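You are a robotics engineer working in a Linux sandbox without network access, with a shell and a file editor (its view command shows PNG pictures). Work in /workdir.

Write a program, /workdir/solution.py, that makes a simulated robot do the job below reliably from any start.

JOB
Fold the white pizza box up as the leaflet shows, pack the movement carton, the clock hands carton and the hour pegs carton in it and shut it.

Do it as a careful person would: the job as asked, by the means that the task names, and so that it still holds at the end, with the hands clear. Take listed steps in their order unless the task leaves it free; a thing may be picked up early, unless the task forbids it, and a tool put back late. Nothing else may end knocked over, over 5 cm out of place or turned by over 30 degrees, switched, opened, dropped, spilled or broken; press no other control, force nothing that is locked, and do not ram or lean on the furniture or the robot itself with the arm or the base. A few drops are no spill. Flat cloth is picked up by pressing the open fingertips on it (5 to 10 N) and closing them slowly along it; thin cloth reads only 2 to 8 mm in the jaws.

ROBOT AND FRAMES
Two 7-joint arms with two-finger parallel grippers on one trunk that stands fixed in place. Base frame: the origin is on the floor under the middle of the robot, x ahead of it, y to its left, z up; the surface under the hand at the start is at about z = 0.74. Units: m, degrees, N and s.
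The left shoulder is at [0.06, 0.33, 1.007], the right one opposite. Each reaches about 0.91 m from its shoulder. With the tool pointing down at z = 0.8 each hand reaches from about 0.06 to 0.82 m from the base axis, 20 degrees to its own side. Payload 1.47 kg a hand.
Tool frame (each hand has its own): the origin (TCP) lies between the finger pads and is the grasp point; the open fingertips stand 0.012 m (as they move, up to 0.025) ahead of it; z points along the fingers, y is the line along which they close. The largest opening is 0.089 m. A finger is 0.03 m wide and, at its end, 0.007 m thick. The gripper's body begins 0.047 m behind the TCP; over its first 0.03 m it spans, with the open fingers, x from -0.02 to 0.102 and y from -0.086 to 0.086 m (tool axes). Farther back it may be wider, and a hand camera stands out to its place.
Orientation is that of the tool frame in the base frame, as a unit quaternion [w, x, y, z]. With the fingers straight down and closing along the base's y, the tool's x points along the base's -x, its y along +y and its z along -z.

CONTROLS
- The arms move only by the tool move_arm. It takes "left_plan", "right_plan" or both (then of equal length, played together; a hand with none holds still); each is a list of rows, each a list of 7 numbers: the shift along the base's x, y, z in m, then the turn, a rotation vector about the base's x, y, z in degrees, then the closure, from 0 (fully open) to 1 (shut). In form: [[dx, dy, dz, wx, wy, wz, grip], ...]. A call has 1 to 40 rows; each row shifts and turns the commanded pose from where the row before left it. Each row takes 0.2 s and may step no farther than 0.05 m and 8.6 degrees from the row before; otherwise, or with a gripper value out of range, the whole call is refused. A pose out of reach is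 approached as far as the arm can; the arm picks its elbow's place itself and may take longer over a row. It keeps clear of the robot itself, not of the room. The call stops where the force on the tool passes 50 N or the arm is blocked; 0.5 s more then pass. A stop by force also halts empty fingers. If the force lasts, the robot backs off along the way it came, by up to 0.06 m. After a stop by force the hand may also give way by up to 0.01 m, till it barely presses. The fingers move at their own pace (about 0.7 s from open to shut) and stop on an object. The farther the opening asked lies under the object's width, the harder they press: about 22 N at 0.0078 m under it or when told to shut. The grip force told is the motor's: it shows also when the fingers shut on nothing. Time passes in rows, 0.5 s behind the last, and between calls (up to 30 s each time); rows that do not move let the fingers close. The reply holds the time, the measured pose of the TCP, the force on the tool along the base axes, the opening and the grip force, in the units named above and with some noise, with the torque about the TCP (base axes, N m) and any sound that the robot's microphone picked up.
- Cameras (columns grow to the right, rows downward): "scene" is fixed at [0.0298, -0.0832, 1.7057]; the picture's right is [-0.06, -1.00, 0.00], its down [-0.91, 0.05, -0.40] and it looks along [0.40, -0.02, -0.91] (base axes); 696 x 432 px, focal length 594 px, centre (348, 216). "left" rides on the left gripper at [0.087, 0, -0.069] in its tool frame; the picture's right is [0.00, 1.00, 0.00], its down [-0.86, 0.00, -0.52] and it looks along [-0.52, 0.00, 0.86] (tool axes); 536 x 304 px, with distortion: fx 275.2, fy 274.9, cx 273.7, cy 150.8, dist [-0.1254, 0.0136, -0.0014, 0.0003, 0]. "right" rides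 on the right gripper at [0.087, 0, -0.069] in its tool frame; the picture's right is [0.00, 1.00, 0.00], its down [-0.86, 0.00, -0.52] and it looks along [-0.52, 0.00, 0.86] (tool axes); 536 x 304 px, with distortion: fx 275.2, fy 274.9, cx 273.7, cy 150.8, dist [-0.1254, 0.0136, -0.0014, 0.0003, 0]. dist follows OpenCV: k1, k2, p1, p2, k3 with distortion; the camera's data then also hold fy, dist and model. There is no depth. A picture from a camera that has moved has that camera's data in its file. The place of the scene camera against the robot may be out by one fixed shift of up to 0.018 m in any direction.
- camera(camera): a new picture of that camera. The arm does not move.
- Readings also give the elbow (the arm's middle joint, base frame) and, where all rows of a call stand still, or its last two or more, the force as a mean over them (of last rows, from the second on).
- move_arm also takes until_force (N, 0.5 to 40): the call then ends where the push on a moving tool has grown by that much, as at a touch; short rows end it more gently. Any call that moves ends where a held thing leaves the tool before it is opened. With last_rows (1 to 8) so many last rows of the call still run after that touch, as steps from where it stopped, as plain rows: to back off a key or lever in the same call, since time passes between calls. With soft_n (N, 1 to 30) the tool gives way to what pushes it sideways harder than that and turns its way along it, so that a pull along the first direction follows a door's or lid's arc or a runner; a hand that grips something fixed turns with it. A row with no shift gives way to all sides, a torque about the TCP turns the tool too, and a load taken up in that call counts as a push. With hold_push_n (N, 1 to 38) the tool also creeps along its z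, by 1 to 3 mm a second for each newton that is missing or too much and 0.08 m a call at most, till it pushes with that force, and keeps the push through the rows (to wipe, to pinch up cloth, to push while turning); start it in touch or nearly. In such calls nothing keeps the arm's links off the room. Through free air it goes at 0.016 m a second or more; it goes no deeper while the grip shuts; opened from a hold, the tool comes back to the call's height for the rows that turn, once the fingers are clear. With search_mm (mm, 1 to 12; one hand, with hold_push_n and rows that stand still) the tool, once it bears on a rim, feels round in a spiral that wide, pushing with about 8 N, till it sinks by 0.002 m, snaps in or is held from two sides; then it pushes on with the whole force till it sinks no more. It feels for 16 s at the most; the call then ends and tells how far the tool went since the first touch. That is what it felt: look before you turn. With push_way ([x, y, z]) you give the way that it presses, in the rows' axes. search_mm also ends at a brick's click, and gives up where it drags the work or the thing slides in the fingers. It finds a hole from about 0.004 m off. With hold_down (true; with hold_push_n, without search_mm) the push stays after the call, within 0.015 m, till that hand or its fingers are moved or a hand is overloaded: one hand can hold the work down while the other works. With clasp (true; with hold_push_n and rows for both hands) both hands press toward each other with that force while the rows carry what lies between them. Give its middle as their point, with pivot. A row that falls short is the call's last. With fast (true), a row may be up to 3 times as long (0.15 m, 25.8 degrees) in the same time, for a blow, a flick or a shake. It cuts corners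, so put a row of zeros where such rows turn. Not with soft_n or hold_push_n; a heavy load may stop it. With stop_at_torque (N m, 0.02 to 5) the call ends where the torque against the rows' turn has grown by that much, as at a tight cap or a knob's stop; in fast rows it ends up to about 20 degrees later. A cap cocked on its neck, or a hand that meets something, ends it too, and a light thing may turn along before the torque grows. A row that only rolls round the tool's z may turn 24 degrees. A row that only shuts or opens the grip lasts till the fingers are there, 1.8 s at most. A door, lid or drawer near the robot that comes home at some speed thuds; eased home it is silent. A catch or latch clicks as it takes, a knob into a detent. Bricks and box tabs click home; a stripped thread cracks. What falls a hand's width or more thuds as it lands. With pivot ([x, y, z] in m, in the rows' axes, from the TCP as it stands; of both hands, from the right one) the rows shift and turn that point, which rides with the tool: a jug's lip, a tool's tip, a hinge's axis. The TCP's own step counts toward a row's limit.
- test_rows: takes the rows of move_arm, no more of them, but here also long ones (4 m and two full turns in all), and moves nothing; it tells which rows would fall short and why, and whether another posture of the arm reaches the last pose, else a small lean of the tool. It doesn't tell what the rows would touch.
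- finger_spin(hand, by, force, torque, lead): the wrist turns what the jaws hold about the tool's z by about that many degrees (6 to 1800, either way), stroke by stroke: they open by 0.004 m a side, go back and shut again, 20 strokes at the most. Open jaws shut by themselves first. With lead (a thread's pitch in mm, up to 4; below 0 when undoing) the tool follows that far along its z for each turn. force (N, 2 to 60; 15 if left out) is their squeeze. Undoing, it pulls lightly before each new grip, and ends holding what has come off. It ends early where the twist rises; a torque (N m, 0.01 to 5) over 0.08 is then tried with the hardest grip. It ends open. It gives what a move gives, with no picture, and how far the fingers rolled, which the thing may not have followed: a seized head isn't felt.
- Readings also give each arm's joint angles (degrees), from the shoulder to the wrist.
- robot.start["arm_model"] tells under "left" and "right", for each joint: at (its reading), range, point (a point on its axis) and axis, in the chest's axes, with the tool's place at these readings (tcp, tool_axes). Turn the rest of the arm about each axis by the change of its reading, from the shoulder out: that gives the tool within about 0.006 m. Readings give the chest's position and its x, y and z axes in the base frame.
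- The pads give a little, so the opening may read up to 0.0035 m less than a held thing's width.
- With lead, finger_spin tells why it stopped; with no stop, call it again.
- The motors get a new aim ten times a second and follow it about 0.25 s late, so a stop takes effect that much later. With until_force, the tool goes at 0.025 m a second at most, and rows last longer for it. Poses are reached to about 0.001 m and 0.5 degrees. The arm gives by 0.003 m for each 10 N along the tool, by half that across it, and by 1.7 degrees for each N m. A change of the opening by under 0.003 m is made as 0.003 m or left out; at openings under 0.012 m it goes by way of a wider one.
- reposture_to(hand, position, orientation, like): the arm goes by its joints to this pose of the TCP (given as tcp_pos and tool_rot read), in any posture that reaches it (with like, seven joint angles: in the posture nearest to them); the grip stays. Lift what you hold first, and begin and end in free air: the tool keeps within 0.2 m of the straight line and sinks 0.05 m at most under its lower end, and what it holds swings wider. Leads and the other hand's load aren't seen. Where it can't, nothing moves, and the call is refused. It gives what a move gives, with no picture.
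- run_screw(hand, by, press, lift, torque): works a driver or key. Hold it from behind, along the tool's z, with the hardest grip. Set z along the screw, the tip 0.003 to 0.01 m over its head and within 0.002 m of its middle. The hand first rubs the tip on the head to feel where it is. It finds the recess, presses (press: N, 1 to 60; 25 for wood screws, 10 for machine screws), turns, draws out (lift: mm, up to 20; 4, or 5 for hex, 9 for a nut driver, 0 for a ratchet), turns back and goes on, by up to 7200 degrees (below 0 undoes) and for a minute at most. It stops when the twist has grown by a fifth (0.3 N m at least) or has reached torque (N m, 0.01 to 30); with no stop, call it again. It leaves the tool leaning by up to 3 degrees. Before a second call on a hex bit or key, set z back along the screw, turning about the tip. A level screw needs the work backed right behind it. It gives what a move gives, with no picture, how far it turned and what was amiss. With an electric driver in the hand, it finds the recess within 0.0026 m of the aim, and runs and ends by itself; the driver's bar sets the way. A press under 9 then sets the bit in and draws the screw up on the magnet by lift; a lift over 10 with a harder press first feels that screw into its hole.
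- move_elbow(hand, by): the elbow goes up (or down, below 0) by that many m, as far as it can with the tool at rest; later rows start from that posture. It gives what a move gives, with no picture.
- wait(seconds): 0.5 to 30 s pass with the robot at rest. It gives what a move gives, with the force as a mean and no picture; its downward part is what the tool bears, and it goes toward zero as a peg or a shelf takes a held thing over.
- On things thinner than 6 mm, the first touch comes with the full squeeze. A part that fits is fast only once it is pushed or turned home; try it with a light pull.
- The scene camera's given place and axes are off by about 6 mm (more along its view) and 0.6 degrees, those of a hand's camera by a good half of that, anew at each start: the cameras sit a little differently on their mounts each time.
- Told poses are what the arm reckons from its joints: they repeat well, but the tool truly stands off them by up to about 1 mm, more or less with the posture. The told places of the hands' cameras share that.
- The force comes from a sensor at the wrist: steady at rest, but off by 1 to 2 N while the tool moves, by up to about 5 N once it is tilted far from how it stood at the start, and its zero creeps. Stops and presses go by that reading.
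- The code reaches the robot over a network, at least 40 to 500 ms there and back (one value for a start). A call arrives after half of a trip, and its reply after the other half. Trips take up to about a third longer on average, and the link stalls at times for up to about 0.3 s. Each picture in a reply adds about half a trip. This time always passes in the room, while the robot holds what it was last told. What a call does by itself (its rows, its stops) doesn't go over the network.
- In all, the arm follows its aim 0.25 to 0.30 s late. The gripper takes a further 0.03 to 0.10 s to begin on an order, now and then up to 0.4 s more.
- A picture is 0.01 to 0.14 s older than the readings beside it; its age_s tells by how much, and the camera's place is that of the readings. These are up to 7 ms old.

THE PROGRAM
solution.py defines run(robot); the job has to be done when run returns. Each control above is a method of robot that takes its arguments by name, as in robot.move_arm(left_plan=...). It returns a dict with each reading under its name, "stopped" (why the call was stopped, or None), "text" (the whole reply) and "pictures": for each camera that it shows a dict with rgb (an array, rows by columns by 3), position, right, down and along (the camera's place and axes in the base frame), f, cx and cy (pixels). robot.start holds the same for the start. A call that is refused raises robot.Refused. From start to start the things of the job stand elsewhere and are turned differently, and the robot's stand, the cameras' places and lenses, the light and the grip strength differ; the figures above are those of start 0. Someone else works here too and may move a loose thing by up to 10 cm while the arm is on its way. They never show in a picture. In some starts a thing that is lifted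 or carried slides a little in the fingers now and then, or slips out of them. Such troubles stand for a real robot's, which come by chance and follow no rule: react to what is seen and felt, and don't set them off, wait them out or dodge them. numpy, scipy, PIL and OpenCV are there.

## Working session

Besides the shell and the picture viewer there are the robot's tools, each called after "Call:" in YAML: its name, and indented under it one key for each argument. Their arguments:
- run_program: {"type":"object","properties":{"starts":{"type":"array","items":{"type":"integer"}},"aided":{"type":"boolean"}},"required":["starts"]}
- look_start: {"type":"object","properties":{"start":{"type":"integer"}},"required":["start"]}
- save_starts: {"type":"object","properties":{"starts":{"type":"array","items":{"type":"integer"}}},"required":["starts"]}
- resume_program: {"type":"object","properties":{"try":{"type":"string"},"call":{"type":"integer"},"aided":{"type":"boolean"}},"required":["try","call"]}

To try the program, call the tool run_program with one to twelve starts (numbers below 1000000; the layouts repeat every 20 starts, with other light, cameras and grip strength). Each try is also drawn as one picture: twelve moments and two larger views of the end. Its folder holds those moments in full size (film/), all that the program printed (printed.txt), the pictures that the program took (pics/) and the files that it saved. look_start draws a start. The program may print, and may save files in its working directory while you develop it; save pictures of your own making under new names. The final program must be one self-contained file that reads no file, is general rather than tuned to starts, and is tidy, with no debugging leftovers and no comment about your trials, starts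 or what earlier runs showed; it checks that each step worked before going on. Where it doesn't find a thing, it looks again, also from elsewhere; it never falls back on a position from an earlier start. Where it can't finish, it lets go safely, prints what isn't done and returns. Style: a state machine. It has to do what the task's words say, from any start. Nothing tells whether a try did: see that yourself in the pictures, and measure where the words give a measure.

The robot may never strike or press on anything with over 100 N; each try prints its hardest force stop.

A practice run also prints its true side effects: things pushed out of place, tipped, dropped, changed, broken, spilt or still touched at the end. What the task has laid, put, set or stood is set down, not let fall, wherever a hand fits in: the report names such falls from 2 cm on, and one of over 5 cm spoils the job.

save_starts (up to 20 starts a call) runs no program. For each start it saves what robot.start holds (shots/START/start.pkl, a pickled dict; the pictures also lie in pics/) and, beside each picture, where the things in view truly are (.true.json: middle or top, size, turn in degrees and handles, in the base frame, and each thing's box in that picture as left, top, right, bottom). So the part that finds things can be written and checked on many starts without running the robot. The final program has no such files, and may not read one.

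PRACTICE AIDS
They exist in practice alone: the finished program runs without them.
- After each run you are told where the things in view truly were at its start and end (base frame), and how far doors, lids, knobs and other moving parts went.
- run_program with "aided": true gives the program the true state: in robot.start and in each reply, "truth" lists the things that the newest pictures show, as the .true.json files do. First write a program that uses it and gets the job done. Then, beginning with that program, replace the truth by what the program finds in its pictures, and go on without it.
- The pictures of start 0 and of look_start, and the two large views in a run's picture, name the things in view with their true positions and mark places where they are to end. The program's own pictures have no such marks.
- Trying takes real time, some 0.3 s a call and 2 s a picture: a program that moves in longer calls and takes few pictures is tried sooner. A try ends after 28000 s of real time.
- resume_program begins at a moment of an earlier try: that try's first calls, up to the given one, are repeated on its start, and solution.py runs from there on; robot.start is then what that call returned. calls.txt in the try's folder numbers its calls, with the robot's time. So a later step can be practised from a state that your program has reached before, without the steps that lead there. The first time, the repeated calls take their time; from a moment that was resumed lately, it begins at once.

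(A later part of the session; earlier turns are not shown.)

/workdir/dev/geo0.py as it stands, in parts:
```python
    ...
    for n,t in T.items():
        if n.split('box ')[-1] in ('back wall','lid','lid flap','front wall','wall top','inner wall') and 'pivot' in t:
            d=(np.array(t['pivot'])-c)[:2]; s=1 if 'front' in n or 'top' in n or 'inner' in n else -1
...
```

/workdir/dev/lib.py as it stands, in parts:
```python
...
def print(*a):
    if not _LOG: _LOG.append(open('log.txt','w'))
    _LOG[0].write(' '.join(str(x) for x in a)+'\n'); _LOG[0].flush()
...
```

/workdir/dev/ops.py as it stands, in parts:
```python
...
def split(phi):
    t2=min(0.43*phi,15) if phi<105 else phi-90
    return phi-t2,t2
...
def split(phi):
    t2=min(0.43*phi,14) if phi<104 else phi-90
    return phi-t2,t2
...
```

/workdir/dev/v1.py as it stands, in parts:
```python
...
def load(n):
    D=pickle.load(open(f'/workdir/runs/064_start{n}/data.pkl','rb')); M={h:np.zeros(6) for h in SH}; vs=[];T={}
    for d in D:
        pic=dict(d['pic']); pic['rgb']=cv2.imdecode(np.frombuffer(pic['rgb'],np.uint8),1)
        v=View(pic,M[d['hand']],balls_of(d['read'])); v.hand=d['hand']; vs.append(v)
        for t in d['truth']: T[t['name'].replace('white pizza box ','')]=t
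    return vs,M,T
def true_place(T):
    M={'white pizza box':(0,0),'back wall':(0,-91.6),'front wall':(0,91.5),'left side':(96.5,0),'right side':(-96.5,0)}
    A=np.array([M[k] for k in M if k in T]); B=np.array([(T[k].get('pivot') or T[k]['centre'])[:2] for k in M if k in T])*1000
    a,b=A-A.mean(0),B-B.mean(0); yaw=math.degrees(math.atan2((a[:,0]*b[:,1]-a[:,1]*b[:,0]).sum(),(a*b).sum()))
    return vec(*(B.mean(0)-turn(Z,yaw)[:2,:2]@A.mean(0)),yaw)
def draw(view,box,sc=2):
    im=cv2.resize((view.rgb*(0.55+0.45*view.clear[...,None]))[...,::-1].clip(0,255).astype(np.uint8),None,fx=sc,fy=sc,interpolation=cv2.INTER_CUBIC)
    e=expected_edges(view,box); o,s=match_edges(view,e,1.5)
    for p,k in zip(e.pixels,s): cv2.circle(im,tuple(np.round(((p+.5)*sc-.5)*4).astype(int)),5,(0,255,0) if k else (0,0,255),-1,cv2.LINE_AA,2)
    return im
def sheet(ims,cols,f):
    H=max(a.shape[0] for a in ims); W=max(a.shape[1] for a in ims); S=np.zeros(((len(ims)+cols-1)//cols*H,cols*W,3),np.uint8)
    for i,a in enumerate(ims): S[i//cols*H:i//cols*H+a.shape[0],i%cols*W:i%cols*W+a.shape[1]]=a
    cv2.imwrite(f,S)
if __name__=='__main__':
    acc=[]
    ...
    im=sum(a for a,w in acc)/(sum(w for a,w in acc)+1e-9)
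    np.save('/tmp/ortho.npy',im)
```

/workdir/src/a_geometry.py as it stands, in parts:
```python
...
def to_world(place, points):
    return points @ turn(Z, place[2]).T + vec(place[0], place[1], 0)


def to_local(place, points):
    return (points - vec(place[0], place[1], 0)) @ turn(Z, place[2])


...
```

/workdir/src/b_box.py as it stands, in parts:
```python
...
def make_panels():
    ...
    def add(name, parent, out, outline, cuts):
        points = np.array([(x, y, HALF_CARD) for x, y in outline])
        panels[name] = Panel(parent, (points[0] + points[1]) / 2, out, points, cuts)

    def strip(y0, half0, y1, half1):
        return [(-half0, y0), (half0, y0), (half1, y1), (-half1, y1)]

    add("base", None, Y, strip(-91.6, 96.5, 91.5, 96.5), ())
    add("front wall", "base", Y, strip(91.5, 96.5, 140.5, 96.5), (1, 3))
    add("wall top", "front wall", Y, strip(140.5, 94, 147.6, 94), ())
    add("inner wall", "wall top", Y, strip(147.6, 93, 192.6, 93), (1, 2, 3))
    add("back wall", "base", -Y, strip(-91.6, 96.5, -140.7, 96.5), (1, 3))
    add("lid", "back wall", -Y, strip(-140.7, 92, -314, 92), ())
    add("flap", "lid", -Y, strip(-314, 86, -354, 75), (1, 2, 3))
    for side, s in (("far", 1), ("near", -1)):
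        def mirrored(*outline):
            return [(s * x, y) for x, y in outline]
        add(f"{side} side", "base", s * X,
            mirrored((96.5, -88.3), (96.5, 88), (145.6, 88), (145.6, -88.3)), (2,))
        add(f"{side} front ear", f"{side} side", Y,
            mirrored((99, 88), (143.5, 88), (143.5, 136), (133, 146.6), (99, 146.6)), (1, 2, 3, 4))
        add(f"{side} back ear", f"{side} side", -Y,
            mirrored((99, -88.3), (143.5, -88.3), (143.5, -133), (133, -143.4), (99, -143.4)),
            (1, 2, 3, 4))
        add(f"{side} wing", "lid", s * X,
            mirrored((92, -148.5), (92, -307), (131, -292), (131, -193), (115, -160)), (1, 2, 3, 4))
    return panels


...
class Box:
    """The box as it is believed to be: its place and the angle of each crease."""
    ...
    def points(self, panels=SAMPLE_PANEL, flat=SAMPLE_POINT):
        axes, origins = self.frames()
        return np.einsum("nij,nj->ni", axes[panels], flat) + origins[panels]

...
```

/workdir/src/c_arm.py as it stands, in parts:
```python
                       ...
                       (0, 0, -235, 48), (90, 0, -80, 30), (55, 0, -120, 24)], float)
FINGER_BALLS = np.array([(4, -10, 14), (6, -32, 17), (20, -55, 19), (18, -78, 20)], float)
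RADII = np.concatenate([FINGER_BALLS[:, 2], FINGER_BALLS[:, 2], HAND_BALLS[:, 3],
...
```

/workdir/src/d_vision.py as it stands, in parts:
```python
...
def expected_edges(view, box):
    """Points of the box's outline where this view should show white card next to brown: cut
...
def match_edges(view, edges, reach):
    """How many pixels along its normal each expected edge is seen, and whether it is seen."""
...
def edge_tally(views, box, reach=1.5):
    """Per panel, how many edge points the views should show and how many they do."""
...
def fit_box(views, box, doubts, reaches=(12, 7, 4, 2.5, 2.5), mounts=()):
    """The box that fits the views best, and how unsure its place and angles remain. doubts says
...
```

View /workdir/v/a.png

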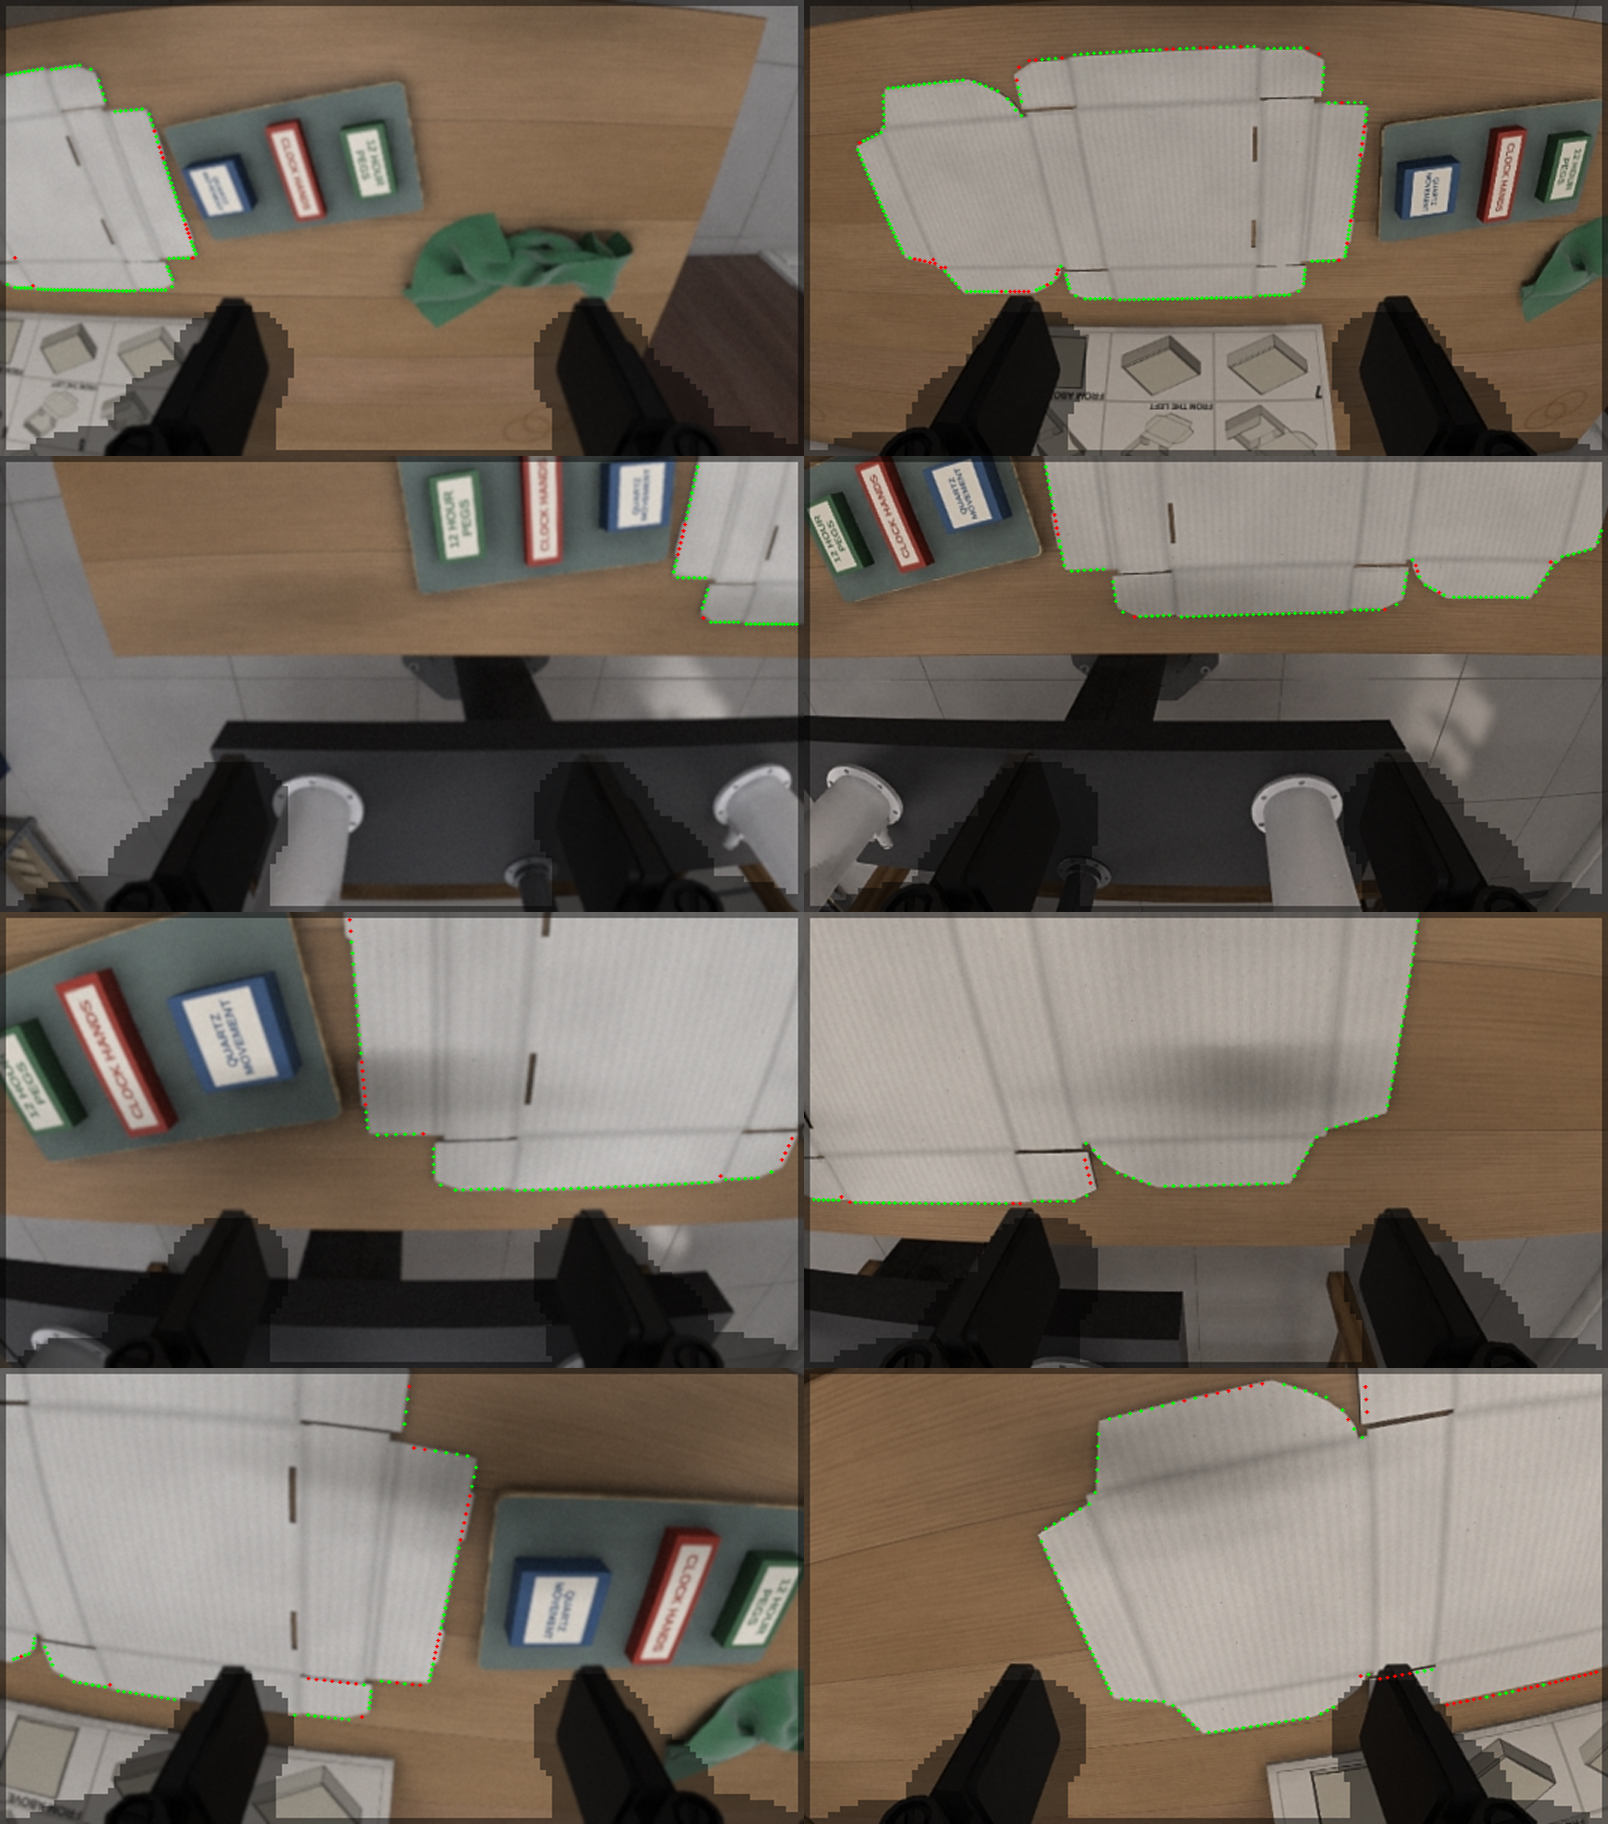

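```bash
cd /workdir; cat > /tmp/o.py <<'E'
exec(open('dev/v1.py').read().split("if __name__")[0])
im=np.load('/tmp/ortho.npy'); a=cv2.cvtColor(np.clip(im.T*200+30,0,255).astype(np.uint8),cv2.COLOR_GRAY2BGR)
P=lambda u,v:(int(round((210-v)*3)),int(round(u*3)))
for v in range(-360,210,20):
    cv2.line(a,P(152,v),P(160,v),(0,255,255)); cv2.putText(a,str(v),P(151,v+4),0,0.35,(0,255,255))
for u in range(0,160,10): cv2.line(a,P(u,210),P(u,205),(0,255,255)); cv2.putText(a,str(u),P(u+1,204),0,0.35,(0,255,255))
for n,p in PANELS.items(): cv2.polylines(a,[np.array([P(*q[:2]) for q in p.outline])],True,(0,0,255),1)
cv2.imwrite('v/a.png',np.vstack([cv2.resize(a[:,:870],None,fx=1.8,fy=1.8),cv2.resize(a[:,870:],None,fx=1.8,fy=1.8)]))
def cross(prof,x):
    lo,hi=np.percentile(prof,10),np.percentile(prof,90); t=(lo+hi)/2; i=np.flatnonzero((prof[:-1]-t)*(prof[1:]-t)<0); return [round(float(x[k]+(x[k+1]-x[k])*(t-prof[k])/(prof[k+1]-prof[k])),1) for k in i]
V=np.arange(210,-370,-1/3)[:im.shape[0]]; U=np.arange(0,160,1/3)[:im.shape[1]]
for v in (190,180,170,160,152,144,142,140,138,136,130,120,110,100,92,80,40,0,-40,-80,-95,-110,-125,-130,-134,-137,-140,-152,-156,-160,-165,-170,-175,-180,-190,-200,-240,-280,-290,-295,-300,-305,-309,-312,-316,-320,-335,-350): print('v',v,cross(im[int((210-v)*3),180:],U[180:]),end=' | ')
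print()
for u in (5,20,30,34,38,42,53,66,70,74,85,90,102,110,120,130,135,140): print('u',u,cross(im[:200,u*3],V[:200]) if u<95 else '',cross(im[150:250,u*3],V[150:250]) if u>95 else '',cross(im[1020:1200,u*3],V[1020:1200]) if u>95 else '',cross(im[1480:,u*3],V[1480:]))
E
python3 /tmp/o.py
```

```text
v 190 [91.2] | v 180 [91.9] | v 170 [92.5] | v 160 [93.1] | v 152 [93.6] | v 144 [94.3, 99.3, 135.4] | v 142 [94.5, 99.3, 136.8] | v 140 [97.4, 99.2, 137.8] | v 138 [138.7] | v 136 [139.7] | v 130 [142.3] | v 120 [143.6] | v 110 [143.6] | v 100 [143.5] | v 92 [98.0, 98.4, 143.9] | v 80 [145.4] | v 40 [145.4] | v 0 [145.4] | v -40 [145.2] | v -80 [145.0] | v -95 [96.2, 98.8, 143.1] | v -110 [96.3, 98.8, 143.2] | v -125 [96.1, 98.9, 142.8] | v -130 [96.1, 98.9, 141.4] | v -134 [96.1, 98.8, 139.5] | v -137 [96.0, 98.8, 138.0] | v -140 [95.9, 98.7, 136.1] | v -152 [102.0] | v -156 [107.5] | v -160 [111.2] | v -165 [115.6] | v -170 [118.8] | v -175 [122.0] | v -180 [124.8] | v -190 [129.9] | v -200 [131.7] | v -240 [131.6] | v -280 [131.6] | v -290 [131.5] | v -295 [123.8] | v -300 [111.1] | v -305 [98.2] | v -309 [91.9] | v -312 [91.8] | v -316 [86.1] | v -320 [84.6] | v -335 [80.3] | v -350 [75.9] | 
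u 5 [193.3]   [-354.2]
u 20 [193.2]   [-354.3]
u 30 [193.1]   [-354.4]
u 34 [193.2]   [-354.4]
u 38 [195.8]   [-354.4]
u 42 [196.0]   [-354.5]
u 53 [196.2]   [-354.6]
u 66 [196.1]   [-354.6]
u 70 [194.6]   [-354.7]
u 74 [193.1]   [-354.2]
u 85 [193.3]   [-319.0]
u 90 [192.7]   [-314.6]
u 102  [146.9] [-145.7, -153.2] [-303.7]
u 110  [147.0] [-146.5, -158.8] [-300.5]
u 120  [146.9] [-146.8, -171.8] [-296.6]
u 130  [146.9] [-146.6] [-293.2]
u 135  [145.0] [-141.8] [-294.6, -321.4, -323.4, -339.7, -340.6]
u 140  [136.6] [-137.7] [-283.6, -294.6, -295.0, -299.6, -299.9, -314.9, -316.4, -318.3, -320.6, -321.2, -322.5, -325.7, -327.3, -329.1, -333.0, -333.9]
```

View /workdir/v/a.png

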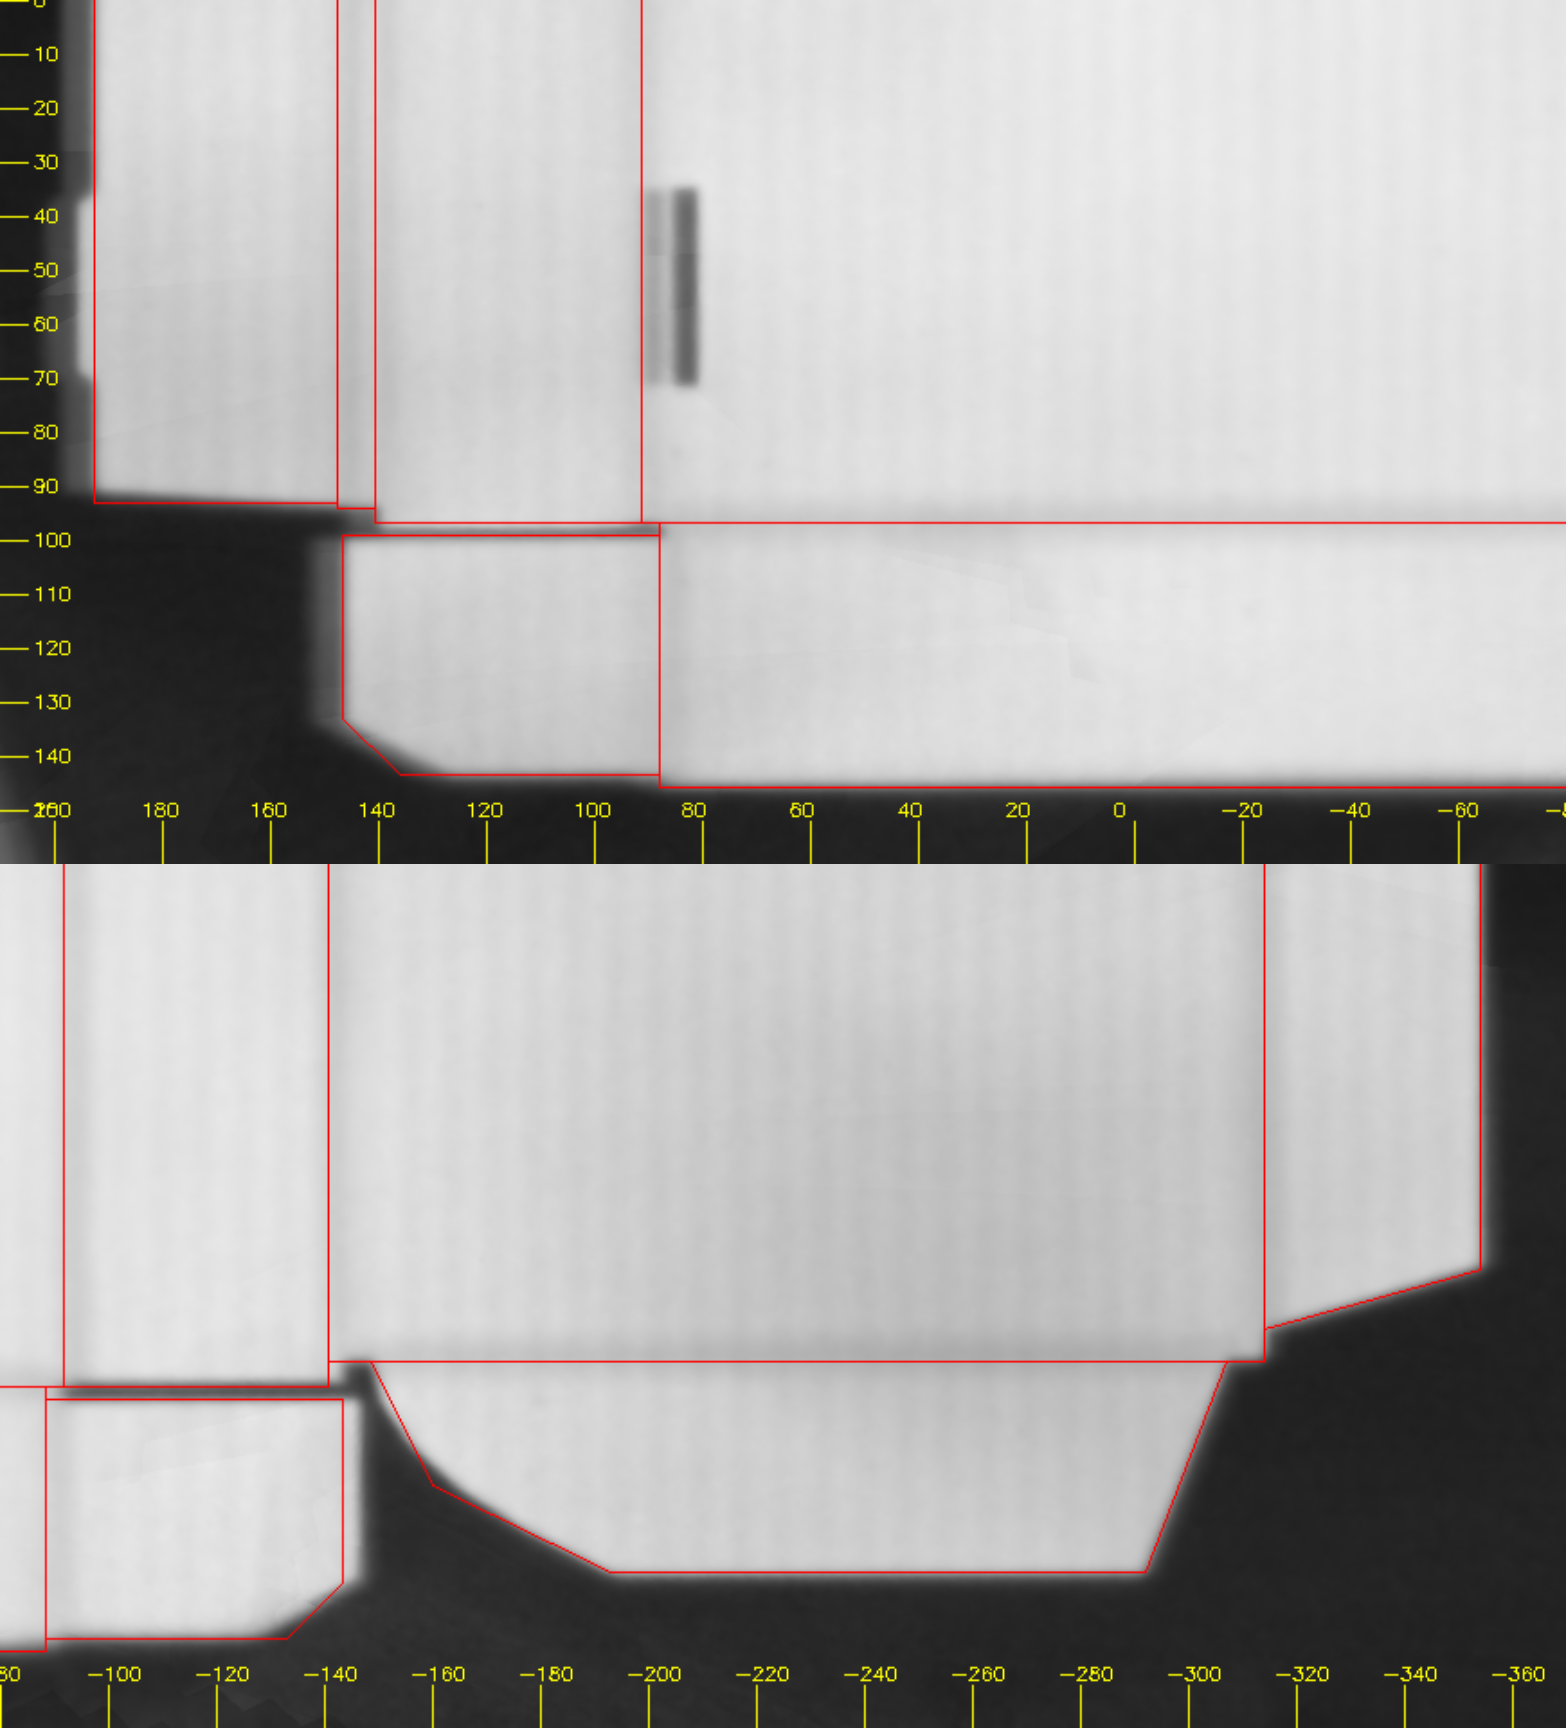

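```bash
cd /workdir; python3 - <<'E'
import re
s=open('src/b_box.py').read()
s=s.replace("strip(147.6, 93, 192.6, 93)","strip(147.6, 93.8, 192.8, 91)").replace("strip(140.5, 94, 147.6, 94)","strip(140.5, 94.3, 147.6, 94.3)")
s=s.replace("mirrored((99, 88), (143.5, 88), (143.5, 136), (133, 146.6), (99, 146.6))","mirrored((99, 88), (143.4, 88), (143.4, 129), (134, 146.7), (99, 146.7))")
s=s.replace("mirrored((99, -88.3), (143.5, -88.3), (143.5, -133), (133, -143.4), (99, -143.4))","mirrored((99, -88), (143.4, -88), (143.4, -129), (134, -146.7), (99, -146.7))")
s=s.replace("(96.5, -88.3), (96.5, 88), (145.6, 88), (145.6, -88.3)","(96.5, -88), (96.5, 88), (145.5, 88), (145.5, -88)")
s=s.replace("mirrored((92, -148.5), (92, -307), (131, -292), (131, -193), (115, -160)), (1, 2, 3, 4))","mirrored((92, -148), (92, -307), (131.4, -292), (131.4, -191), (120, -170), (107, -155)),\n            (1, 2, 3, 4, 5))")
open('src/b_box.py','w').write(s)
s=open('src/c_arm.py').read()
s=s.replace("[(4, -10, 14), (6, -32, 17), (20, -55, 19), (18, -78, 20)]","[(4, -8, 17), (6, -30, 18), (18, -55, 18), (18, -78, 20)]")
open('src/c_arm.py','w').write(s)
E
cat > /tmp/o.py <<'E'
exec(open('dev/v1.py').read().split("if __name__")[0])
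for n in (1,2,5,9,14,19):
    vs,M,T=load(n); tp=true_place(T)
    b,sp=fit_box(vs,Box(tp+vec(5,-5,1)),{},reaches=(12,12,7,7,4,2.5,2.5),mounts=list(M.values()))
    print(n,b.place-tp,M['left'],M['right'],[ '%d/%d'%tuple(x.sum() for x in edge_tally([v],b)[::-1]) for v in vs])
    print('   ',{k:to_local(tp,vec(*T[k]['pivot'])*1000-TABLE)[:2].round(0).tolist() for k in ('front wall','wall top','inner wall','back wall','lid','lid flap','left side','right side') if k in T and 'pivot' in T[k]})
import glob
for i in range(20):
    T={}
    for f in glob.glob(f'shots/{i}/pics/*.true.json'):
        d=json.load(open(f)); d=d if isinstance(d,list) else d.get('things',d)
        for t in d: T[t['name'].replace('white pizza box ','')]=t
    print(i,T['white pizza box']['size'],[T[k].get('size') for k in ('left side','lid','lid flap','movement carton','clock hands carton','hour pegs carton','order goods board') if k in T])
E
python3 /tmp/o.py
```

```text
1 [-0.37 -1.28 -0.17] [-1.44  1.7   2.51  0.3  -0.06  0.09] [ 0.8   0.72  5.22  0.23 -0.32 -0.14] ['120/129', '202/227', '44/68', '121/131', '46/75', '91/93', '66/86', '95/101']
    {'front wall': [0.0, 92.0], 'wall top': [-0.0, 141.0], 'inner wall': [-0.0, 148.0], 'back wall': [0.0, -91.0], 'lid': [0.0, -140.0], 'lid flap': [-0.0, -314.0], 'left side': [97.0, 0.0], 'right side': [-96.0, 0.0]}
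2 [ 0.15  1.07 -0.24] [-0.53 -0.21 -2.64  0.04 -0.08  0.02] [ 2.11  2.64  3.81 -0.28  0.04 -0.06] ['99/108', '207/232', '43/48', '98/109', '70/78', '92/94', '55/88', '92/114']
    {'front wall': [0.0, 92.0], 'wall top': [0.0, 141.0], 'inner wall': [0.0, 148.0], 'back wall': [0.0, -91.0], 'lid': [0.0, -141.0], 'lid flap': [-1.0, -314.0], 'left side': [96.0, 0.0], 'right side': [-97.0, -0.0]}
5 [ 0.77 -1.61 -0.05] [-4.94 -2.97 -3.38 -0.2   0.09  0.16] [ 2.13 -2.3   4.3   0.1  -0.06 -0.2 ] ['102/116', '145/154', '47/85', '146/165', '54/80', '106/113', '82/94', '74/79']
    {'front wall': [-0.0, 91.0], 'wall top': [0.0, 141.0], 'inner wall': [0.0, 147.0], 'back wall': [0.0, -92.0], 'lid': [-1.0, -141.0], 'lid flap': [-1.0, -314.0], 'left side': [96.0, -0.0], 'right side': [-96.0, 0.0]}
9 [0.9  1.87 0.36] [-0.03 -0.71 -6.18 -0.11 -0.04  0.55] [ 2.52  0.16  5.8  -0.08 -0.17  0.08] ['95/104', '219/230', '31/35', '82/116', '43/78', '98/115', '68/91', '74/78']
    {'front wall': [-0.0, 91.0], 'wall top': [-0.0, 140.0], 'inner wall': [1.0, 147.0], 'back wall': [-0.0, -92.0], 'lid': [-0.0, -141.0], 'lid flap': [-1.0, -313.0], 'left side': [97.0, 0.0], 'right side': [-96.0, -0.0]}
14 [-0.22  2.57 -0.16] [ 4.58 -1.19 -2.07 -0.01 -0.26 -0.28] [ 1.95 -3.55  3.64 -0.04 -0.12  0.46] ['88/94', '202/222', '39/42', '82/102', '71/80', '54/95', '67/87', '111/112']
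    {'front wall': [0.0, 91.0], 'wall top': [-0.0, 140.0], 'inner wall': [0.0, 147.0], 'back wall': [0.0, -91.0], 'lid': [-0.0, -140.0], 'lid flap': [-1.0, -314.0], 'left side': [97.0, 0.0], 'right side': [-97.0, -0.0]}
19 [-0.26  0.38 -0.19] [ 0.99 -2.04  2.65  0.17 -0.25 -0.31] [ 1.1   0.28  3.72  0.05  0.08 -0.17] ['96/97', '189/205', '35/38', '96/98', '58/87', '71/91', '63/89', '98/116']
    {'front wall': [-0.0, 91.0], 'wall top': [-0.0, 141.0], 'inner wall': [0.0, 148.0], 'back wall': [-0.0, -92.0], 'lid': [-1.0, -140.0], 'lid flap': [-0.0, -313.0], 'left side': [96.0, 0.0], 'right side': [-96.0, 0.0]}
0 [0.193, 0.183, 0.003] [None, None, [0.058, 0.058, 0.022], [0.105, 0.032, 0.016], [0.075, 0.042, 0.018], [0.14, 0.25, 0.012]]
1 [0.193, 0.183, 0.003] [None, [0.058, 0.058, 0.022], [0.105, 0.032, 0.016], [0.075, 0.042, 0.018], [0.14, 0.25, 0.012]]
2 [0.193, 0.183, 0.003] [None, None, [0.058, 0.058, 0.022], [0.105, 0.032, 0.016], [0.075, 0.042, 0.018], [0.14, 0.25, 0.012]]
3 [0.193, 0.183, 0.003] [None, [0.058, 0.058, 0.022], [0.105, 0.032, 0.016], [0.075, 0.042, 0.018], [0.14, 0.25, 0.012]]
4 [0.193, 0.183, 0.003] [None, None, [0.058, 0.058, 0.022], [0.105, 0.032, 0.016], [0.075, 0.042, 0.018], [0.14, 0.25, 0.012]]
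5 [0.193, 0.183, 0.003] [None, [0.058, 0.058, 0.022], [0.105, 0.032, 0.016], [0.075, 0.042, 0.018], [0.14, 0.25, 0.012]]
6 [0.193, 0.183, 0.003] [None, None, [0.058, 0.058, 0.022], [0.105, 0.032, 0.016], [0.075, 0.042, 0.018], [0.14, 0.25, 0.012]]
7 [0.193, 0.183, 0.003] [None, [0.058, 0.058, 0.022], [0.105, 0.032, 0.016], [0.075, 0.042, 0.018], [0.14, 0.25, 0.012]]
8 [0.193, 0.183, 0.003] [None, [0.058, 0.058, 0.022], [0.105, 0.032, 0.016], [0.075, 0.042, 0.018], [0.14, 0.25, 0.012]]
9 [0.193, 0.183, 0.003] [None, None, [0.058, 0.058, 0.022], [0.105, 0.032, 0.016], [0.075, 0.042, 0.018], [0.14, 0.25, 0.012]]
10 [0.193, 0.183, 0.003] [None, None, [0.058, 0.058, 0.022], [0.105, 0.032, 0.016], [0.075, 0.042, 0.018]]
11 [0.193, 0.183, 0.003] [None, None, [0.058, 0.058, 0.022], [0.105, 0.032, 0.016], [0.075, 0.042, 0.018], [0.14, 0.25, 0.012]]
12 [0.193, 0.183, 0.003] [None, [0.058, 0.058, 0.022], [0.105, 0.032, 0.016], [0.075, 0.042, 0.018], [0.14, 0.25, 0.012]]
13 [0.193, 0.183, 0.003] [None, [0.058, 0.058, 0.022], [0.105, 0.032, 0.016], [0.075, 0.042, 0.018], [0.14, 0.25, 0.012]]
14 [0.193, 0.183, 0.003] [None, None, [0.058, 0.058, 0.022], [0.105, 0.032, 0.016], [0.075, 0.042, 0.018], [0.14, 0.25, 0.012]]
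15 [0.193, 0.183, 0.003] [None, None, [0.058, 0.058, 0.022], [0.105, 0.032, 0.016], [0.075, 0.042, 0.018]]
16 [0.193, 0.183, 0.003] [None, [0.058, 0.058, 0.022], [0.105, 0.032, 0.016], [0.075, 0.042, 0.018], [0.14, 0.25, 0.012]]
17 [0.193, 0.183, 0.003] [None, [0.058, 0.058, 0.022], [0.105, 0.032, 0.016], [0.075, 0.042, 0.018], [0.14, 0.25, 0.012]]
18 [0.193, 0.183, 0.003] [None, None, [0.058, 0.058, 0.022], [0.105, 0.032, 0.016], [0.075, 0.042, 0.018], [0.14, 0.25, 0.012]]
19 [0.193, 0.183, 0.003] [None, [0.058, 0.058, 0.022], [0.105, 0.032, 0.016], [0.075, 0.042, 0.018], [0.14, 0.25, 0.012]]
```

```bash
cd /workdir; cat > /tmp/o.py <<'E'
exec(open('dev/v1.py').read().split("if __name__")[0])
for n in (1,2,5,9,14,19):
    vs,M,T=load(n); tp=true_place(T); D=pickle.load(open(f'/workdir/runs/064_start{n}/data.pkl','rb'))
    print(n,tp, vs[0].focal,vs[0].centre,vs[0].dist,vs[1].focal)
    b,sp=fit_box(vs,Box(tp),{},reaches=(12,12,7,7,4,2.5,2.5),mounts=list(M.values()))
    for k in (0,2,4,6,1,3,5,7):
        v=vs[k]; bb,sp=fit_box([v],b,{},reaches=(12,7,4,2.5,2.5)); e=expected_edges(v,bb); o,s=match_edges(v,e,2.5)
        c=to_local(tp,bb.points(e.panels,e.flat)).mean(0)
        print('  ',v.hand,k,'shift at centre',(to_local(tp,to_world(bb.place,c))-c)[:2],'yaw',round(bb.place[2]-tp[2],2),'rms',o[s].std().round(2),s.sum(),len(s),'age',D[k]['pic'].get('age_s'),v.position.round(),round(D[k]['read']['time'],2))
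E
python3 /tmp/o.py; sed -n '/^def main/,$p' runs/064_start1/solution.py
```

```text
1 [ 459.4  -157.58   -1.52] [275.2 274.9] [273.7 150.8] [-0.13  0.01 -0.    0.    0.  ] [275.2 274.9]
   left 0 shift at centre [-0.28 -1.3 ] yaw -0.13 rms 0.41 125 129 age 0.032 [294. 199. 400.] 2.1
   left 2 shift at centre [0.16 5.56] yaw -0.22 rms 0.29 65 69 age 0.023 [508. 200. 400.] 8.5
   left 4 shift at centre [0.02 5.08] yaw -0.28 rms 0.23 71 77 age 0.035 [507.   2. 250.] 12.2
   left 6 shift at centre [ 0.17 -1.47] yaw -0.21 rms 0.31 69 86 age 0.034 [315. -13. 250.] 19.4
   right 1 shift at centre [-0.54 -1.29] yaw -0.07 rms 0.54 220 227 age 0.05 [ 292. -222.  399.] 2.1
   right 3 shift at centre [-0.77 -0.74] yaw -0.26 rms 0.42 129 131 age 0.047 [ 507. -222.  399.] 8.5
   right 5 shift at centre [-0.88 -0.85] yaw -0.32 rms 0.28 92 93 age 0.029 [ 526. -398.  249.] 12.2
   right 7 shift at centre [-1.4  -1.16] yaw 0.28 rms 0.42 99 102 age 0.038 [ 313. -386.  250.] 19.4
2 [ 491.8  -261.58    1.98] [275.2 274.9] [273.7 150.8] [-0.13  0.01 -0.    0.    0.  ] [275.2 274.9]
   left 0 shift at centre [0.1  1.33] yaw 0.15 rms 0.38 105 109 age 0.082 [293. 199. 400.] 2.4
   left 2 shift at centre [0.65 2.  ] yaw -0.07 rms 0.51 47 48 age 0.068 [505. 200. 400.] 10.3
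   left 4 shift at centre [-0.12  1.02] yaw -0.01 rms 0.4 71 78 age 0.075 [ 538. -101.  251.] 15.2
   left 6 shift at centre [-0.55  1.08] yaw 0.13 rms 0.31 71 89 age 0.088 [ 345. -119.  250.] 23.2
   right 1 shift at centre [0.68 1.29] yaw -0.19 rms 0.52 228 232 age 0.094 [ 293. -220.  399.] 2.4
   right 3 shift at centre [0.19 2.18] yaw -0.38 rms 0.46 105 108 age 0.074 [ 505. -217.  399.] 10.3
   right 5 shift at centre [-0.33  1.68] yaw -0.45 rms 0.29 93 94 age 0.074 [ 558. -499.  249.] 15.2
   right 7 shift at centre [-1.42  1.05] yaw 0.34 rms 0.45 114 114 age 0.077 [ 345. -488.  248.] 23.2
5 [ 429.61 -136.18  -27.11] [275.2 274.9] [273.7 150.8] [-0.13  0.01 -0.    0.    0.  ] [275.2 274.9]
   left 0 shift at centre [ 1.15 -0.86] yaw 0.12 rms 0.47 108 116 age 0.109 [293. 199. 399.] 1.3
   left 2 shift at centre [0.9  7.99] yaw -0.32 rms 0.4 73 86 age 0.106 [506. 199. 400.] 7.1
   left 4 shift at centre [1.45 5.89] yaw -0.32 rms 0.44 78 81 age 0.116 [478.  25. 250.] 10.4
   left 6 shift at centre [ 1.63 -0.81] yaw 0.06 rms 0.63 90 94 age 0.089 [283.   7. 249.] 16.0
   right 1 shift at centre [ 1.25 -0.95] yaw -0.04 rms 0.47 151 154 age 0.099 [ 293. -222.  399.] 1.3
   right 3 shift at centre [ 1.15 -0.8 ] yaw -0.12 rms 0.59 157 165 age 0.096 [ 505. -222.  399.] 7.1
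   right 5 shift at centre [ 1.31 -1.12] yaw -0.39 rms 0.48 112 113 age 0.116 [ 496. -377.  249.] 10.4
   right 7 shift at centre [ 1.36 -1.19] yaw 0.12 rms 0.37 75 79 age 0.112 [ 285. -362.  249.] 16.0
9 [ 545.81 -247.38  -28.27] [275.2 274.9] [273.7 150.8] [-0.13  0.01 -0.    0.    0.  ] [275.2 274.9]
   left 0 shift at centre [-0.66  3.14] yaw 0.38 rms 0.35 100 103 age 0.048 [293. 201. 400.] 1.3
   left 2 shift at centre [-0.49  9.31] yaw 0.15 rms 0.14 36 36 age 0.037 [505. 201. 400.] 7.0
   left 4 shift at centre [-0.02  5.12] yaw 0.27 rms 0.61 61 79 age 0.046 [592. -86. 249.] 10.7
   left 6 shift at centre [-0.75  1.9 ] yaw 0.33 rms 0.87 81 91 age 0.029 [ 399. -101.  249.] 17.4
   right 1 shift at centre [0.23 2.23] yaw 0.1 rms 0.46 225 229 age 0.027 [ 294. -219.  399.] 1.3
   right 3 shift at centre [0.81 1.81] yaw 0.24 rms 0.44 88 116 age 0.05 [ 509. -219.  399.] 7.0
   right 5 shift at centre [1.39 1.96] yaw 0.23 rms 0.51 101 115 age 0.025 [ 614. -485.  250.] 10.7
   right 7 shift at centre [0.66 1.95] yaw 0.45 rms 0.36 76 78 age 0.044 [ 401. -473.  249.] 17.4
14 [ 498.4  -303.98    4.12] [275.2 274.9] [273.7 150.8] [-0.13  0.01 -0.    0.    0.  ] [275.2 274.9]
   left 0 shift at centre [0.04 2.78] yaw -0.12 rms 0.39 90 94 age 0.036 [294. 200. 399.] 1.5
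   left 2 shift at centre [0.43 3.15] yaw -0.16 rms 0.54 41 42 age 0.044 [509. 200. 400.] 7.2
   left 4 shift at centre [0.28 2.95] yaw -0.14 rms 0.29 72 80 age 0.051 [ 546. -142.  251.] 11.0
   left 6 shift at centre [0.93 2.51] yaw -0.12 rms 0.44 71 88 age 0.05 [ 354. -160.  248.] 17.8
   right 1 shift at centre [-0.44  2.71] yaw -0.15 rms 0.53 213 222 age 0.052 [ 293. -222.  399.] 1.5
   right 3 shift at centre [-0.38 -0.2 ] yaw -0.23 rms 0.49 97 101 age 0.023 [ 508. -221.  399.] 7.2
   right 5 shift at centre [-0.38 -2.57] yaw -0.17 rms 0.26 97 98 age 0.03 [ 565. -544.  249.] 11.0
   right 7 shift at centre [-0.73  2.36] yaw 0.08 rms 0.39 111 112 age 0.043 [ 351. -532.  249.] 17.8
19 [ 515.   -295.18   12.59] [275.2 274.9] [273.7 150.8] [-0.13  0.01 -0.    0.    0.  ] [275.2 274.9]
   left 0 shift at centre [-0.15  0.36] yaw -0.16 rms 0.44 96 97 age 0.039 [294. 201. 400.] 1.4
   left 2 shift at centre [0.98 0.68] yaw 0.03 rms 0.64 38 38 age 0.035 [506. 200. 400.] 7.1
   left 4 shift at centre [0.27 2.65] yaw -0.21 rms 0.61 74 87 age 0.026 [ 562. -135.  249.] 9.9
   left 6 shift at centre [0.58 0.69] yaw -0.02 rms 0.54 76 89 age 0.023 [ 370. -149.  250.] 15.7
   right 1 shift at centre [-0.28  0.95] yaw -0.08 rms 0.36 193 205 age 0.052 [ 294. -222.  399.] 1.4
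   right 3 shift at centre [-0.24 -0.05] yaw -0.17 rms 0.42 94 97 age 0.028 [ 506. -221.  399.] 7.1
   right 5 shift at centre [-0.78 -1.42] yaw -0.3 rms 0.47 91 93 age 0.029 [ 582. -538.  249.] 9.9
   right 7 shift at centre [-1.2  -0.44] yaw -0.13 rms 0.52 110 116 age 0.05 [ 369. -520.  248.] 15.7
def main(robot):
    g=Rig(robot); g.set_box(0,0,0); D=[]
    def snap(*hs):
        for h in hs:
            r=robot.camera(camera=h); p=dict(r['pictures'][h]); p['rgb']=cv2.imencode('.png',p['rgb'])[1]
            D.append(dict(hand=h,pic=p,truth=r.get('truth'),read={k:v for k,v in g.r.items() if k not in('pictures','truth','text','arm_model')}))
    def at(x,y,z,a,lean=0): 
        c=rot(Z,a)@X
        return (V(x,y,z),lean_frame(c,lean,c),0)
    T={t['name']:t for t in robot.start['truth']}; b=T['white pizza box']; x,y=b['centre'][:2]
    g.fly(left=at(0.38,0.2,1.07,180),right=at(0.38,-0.22,1.07,180)); snap('left','right')
    g.fly(left=at(0.42,0.2,1.07,360),right=at(0.42,-0.22,1.07,0)); snap('left','right')
    g.fly(right=at(x-0.02,y-0.24,0.92,0),left=at(x-0.04,y+0.16,0.92,0)); snap('left','right')
    g.fly(right=at(x-0.06,y-0.24,0.92,170),left=at(x-0.06,y+0.16,0.92,190)); snap('left','right')
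    pickle.dump(D,open('data.pkl','wb'))
```

```bash
cd /workdir; cat > /tmp/o.py <<'E'
exec(open('dev/v1.py').read().split("if __name__")[0])
vs,M,T=load(1); tp=true_place(T); b=Box(tp)
for r in (12,12,12,7,4):
    for k in (2,4,6):
        v=vs[k]; e=expected_edges(v,b); o,s=match_edges(v,e,r); w=abs(SAMPLE_OUT[0]@X)
        sel=(e.flat[:,1]>192)
        print(r,k,o[sel].round(0).astype(int),s[sel].sum())
    b,sp=fit_box(vs,b,{},reaches=(r,),mounts=list(M.values())); print(b.place-tp,M)
sheet([draw(v,b,1.5) for v in vs[0::2]],2,'/workdir/v/a.png')
E
python3 /tmp/o.py
```

```text
12 2 [0 2 2 2 3 3 3 3 3 3 2 3 4 5 5 5 5 3 3 3 3] 21
12 4 [4 4 4 4 4 4 4 4 4 4 4 7 7 7 7 7 4 4 4 4] 20
12 6 [-1 -1 -1  0  1  1  1  2  1 -1 -1 -1 -1 -1 -1 -1 -1 -1 -1 -1 -1  2  2  3  3  3  2  0  0] 29
[-0.47 -0.08 -0.11] {'left': array([ 0.3 ,  1.69,  1.01,  0.33, -0.15,  0.05]), 'right': array([ 0.25,  0.47,  5.65,  0.25, -0.41, -0.11])}
12 2 [1 2 1 2 2 2 2 2 2 1 1 3 3 4 4 4 3 2 1 1] 20
12 4 [3 3 3 3 3 3 3 3 3 3 6 6 6 6 6 6 3 3 3] 19
12 6 [1 1 1 3 3 3 3 4 2 1 1 1 1 1 1 1 1 1 1 1 3 4 4 4 4 4 1 1 1] 29
[-0.47 -0.08 -0.12] {'left': array([ 0.01,  1.68,  0.92,  0.33, -0.19,  0.05]), 'right': array([ 0.3 ,  0.57,  5.8 ,  0.24, -0.41, -0.12])}
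12 2 [1 2 1 2 2 2 2 2 2 1 1 3 3 3 3 3 3 2 1 1] 20
12 4 [3 3 3 3 3 3 3 3 3 3 6 7 6 6 6 6 3 3 3] 19
12 6 [1 1 1 3 3 3 3 3 2 1 1 1 1 1 1 1 1 1 1 1 2 4 4 4 4 4 1 1 1] 29
[-0.47 -0.07 -0.11] {'left': array([ 0.01,  1.68,  0.92,  0.33, -0.19,  0.05]), 'right': array([ 0.31,  0.55,  5.8 ,  0.24, -0.41, -0.12])}
7 2 [1 2 1 2 2 2 2 2 2 1 1 3 3 3 3 3 3 2 1 1] 20
7 4 [3 3 3 3 3 3 3 3 3 3 6 6 6 6 6 6 3 3 3] 18
7 6 [1 1 1 3 3 3 3 3 2 1 1 1 1 1 1 1 1 1 1 1 2 4 4 4 4 4 1 1 1] 29
[-0.46 -0.66 -0.13] {'left': array([-1.79,  1.53,  0.65,  0.34, -0.3 ,  0.05]), 'right': array([ 0.47,  0.7 ,  5.56,  0.23, -0.37, -0.13])}
4 2 [2 3 3 3 3 3 3 3 2 2 2 4 4 4 4 4 4 2 2 2] 16
4 4 [4 4 4 4 4 4 4 4 4 4 4 3 4 3 4 4 4 4 4] 0
4 6 [0 0 1 3 3 3 3 3 1 0 0 0 0 0 0 0 0 0 0 0 2 4 4 4 4 4 0 1 1] 22
[-0.4  -1.19 -0.17] {'left': array([-1.63,  1.6 ,  2.06,  0.32, -0.12,  0.08]), 'right': array([ 0.7 ,  0.77,  5.28,  0.22, -0.33, -0.15])}
```

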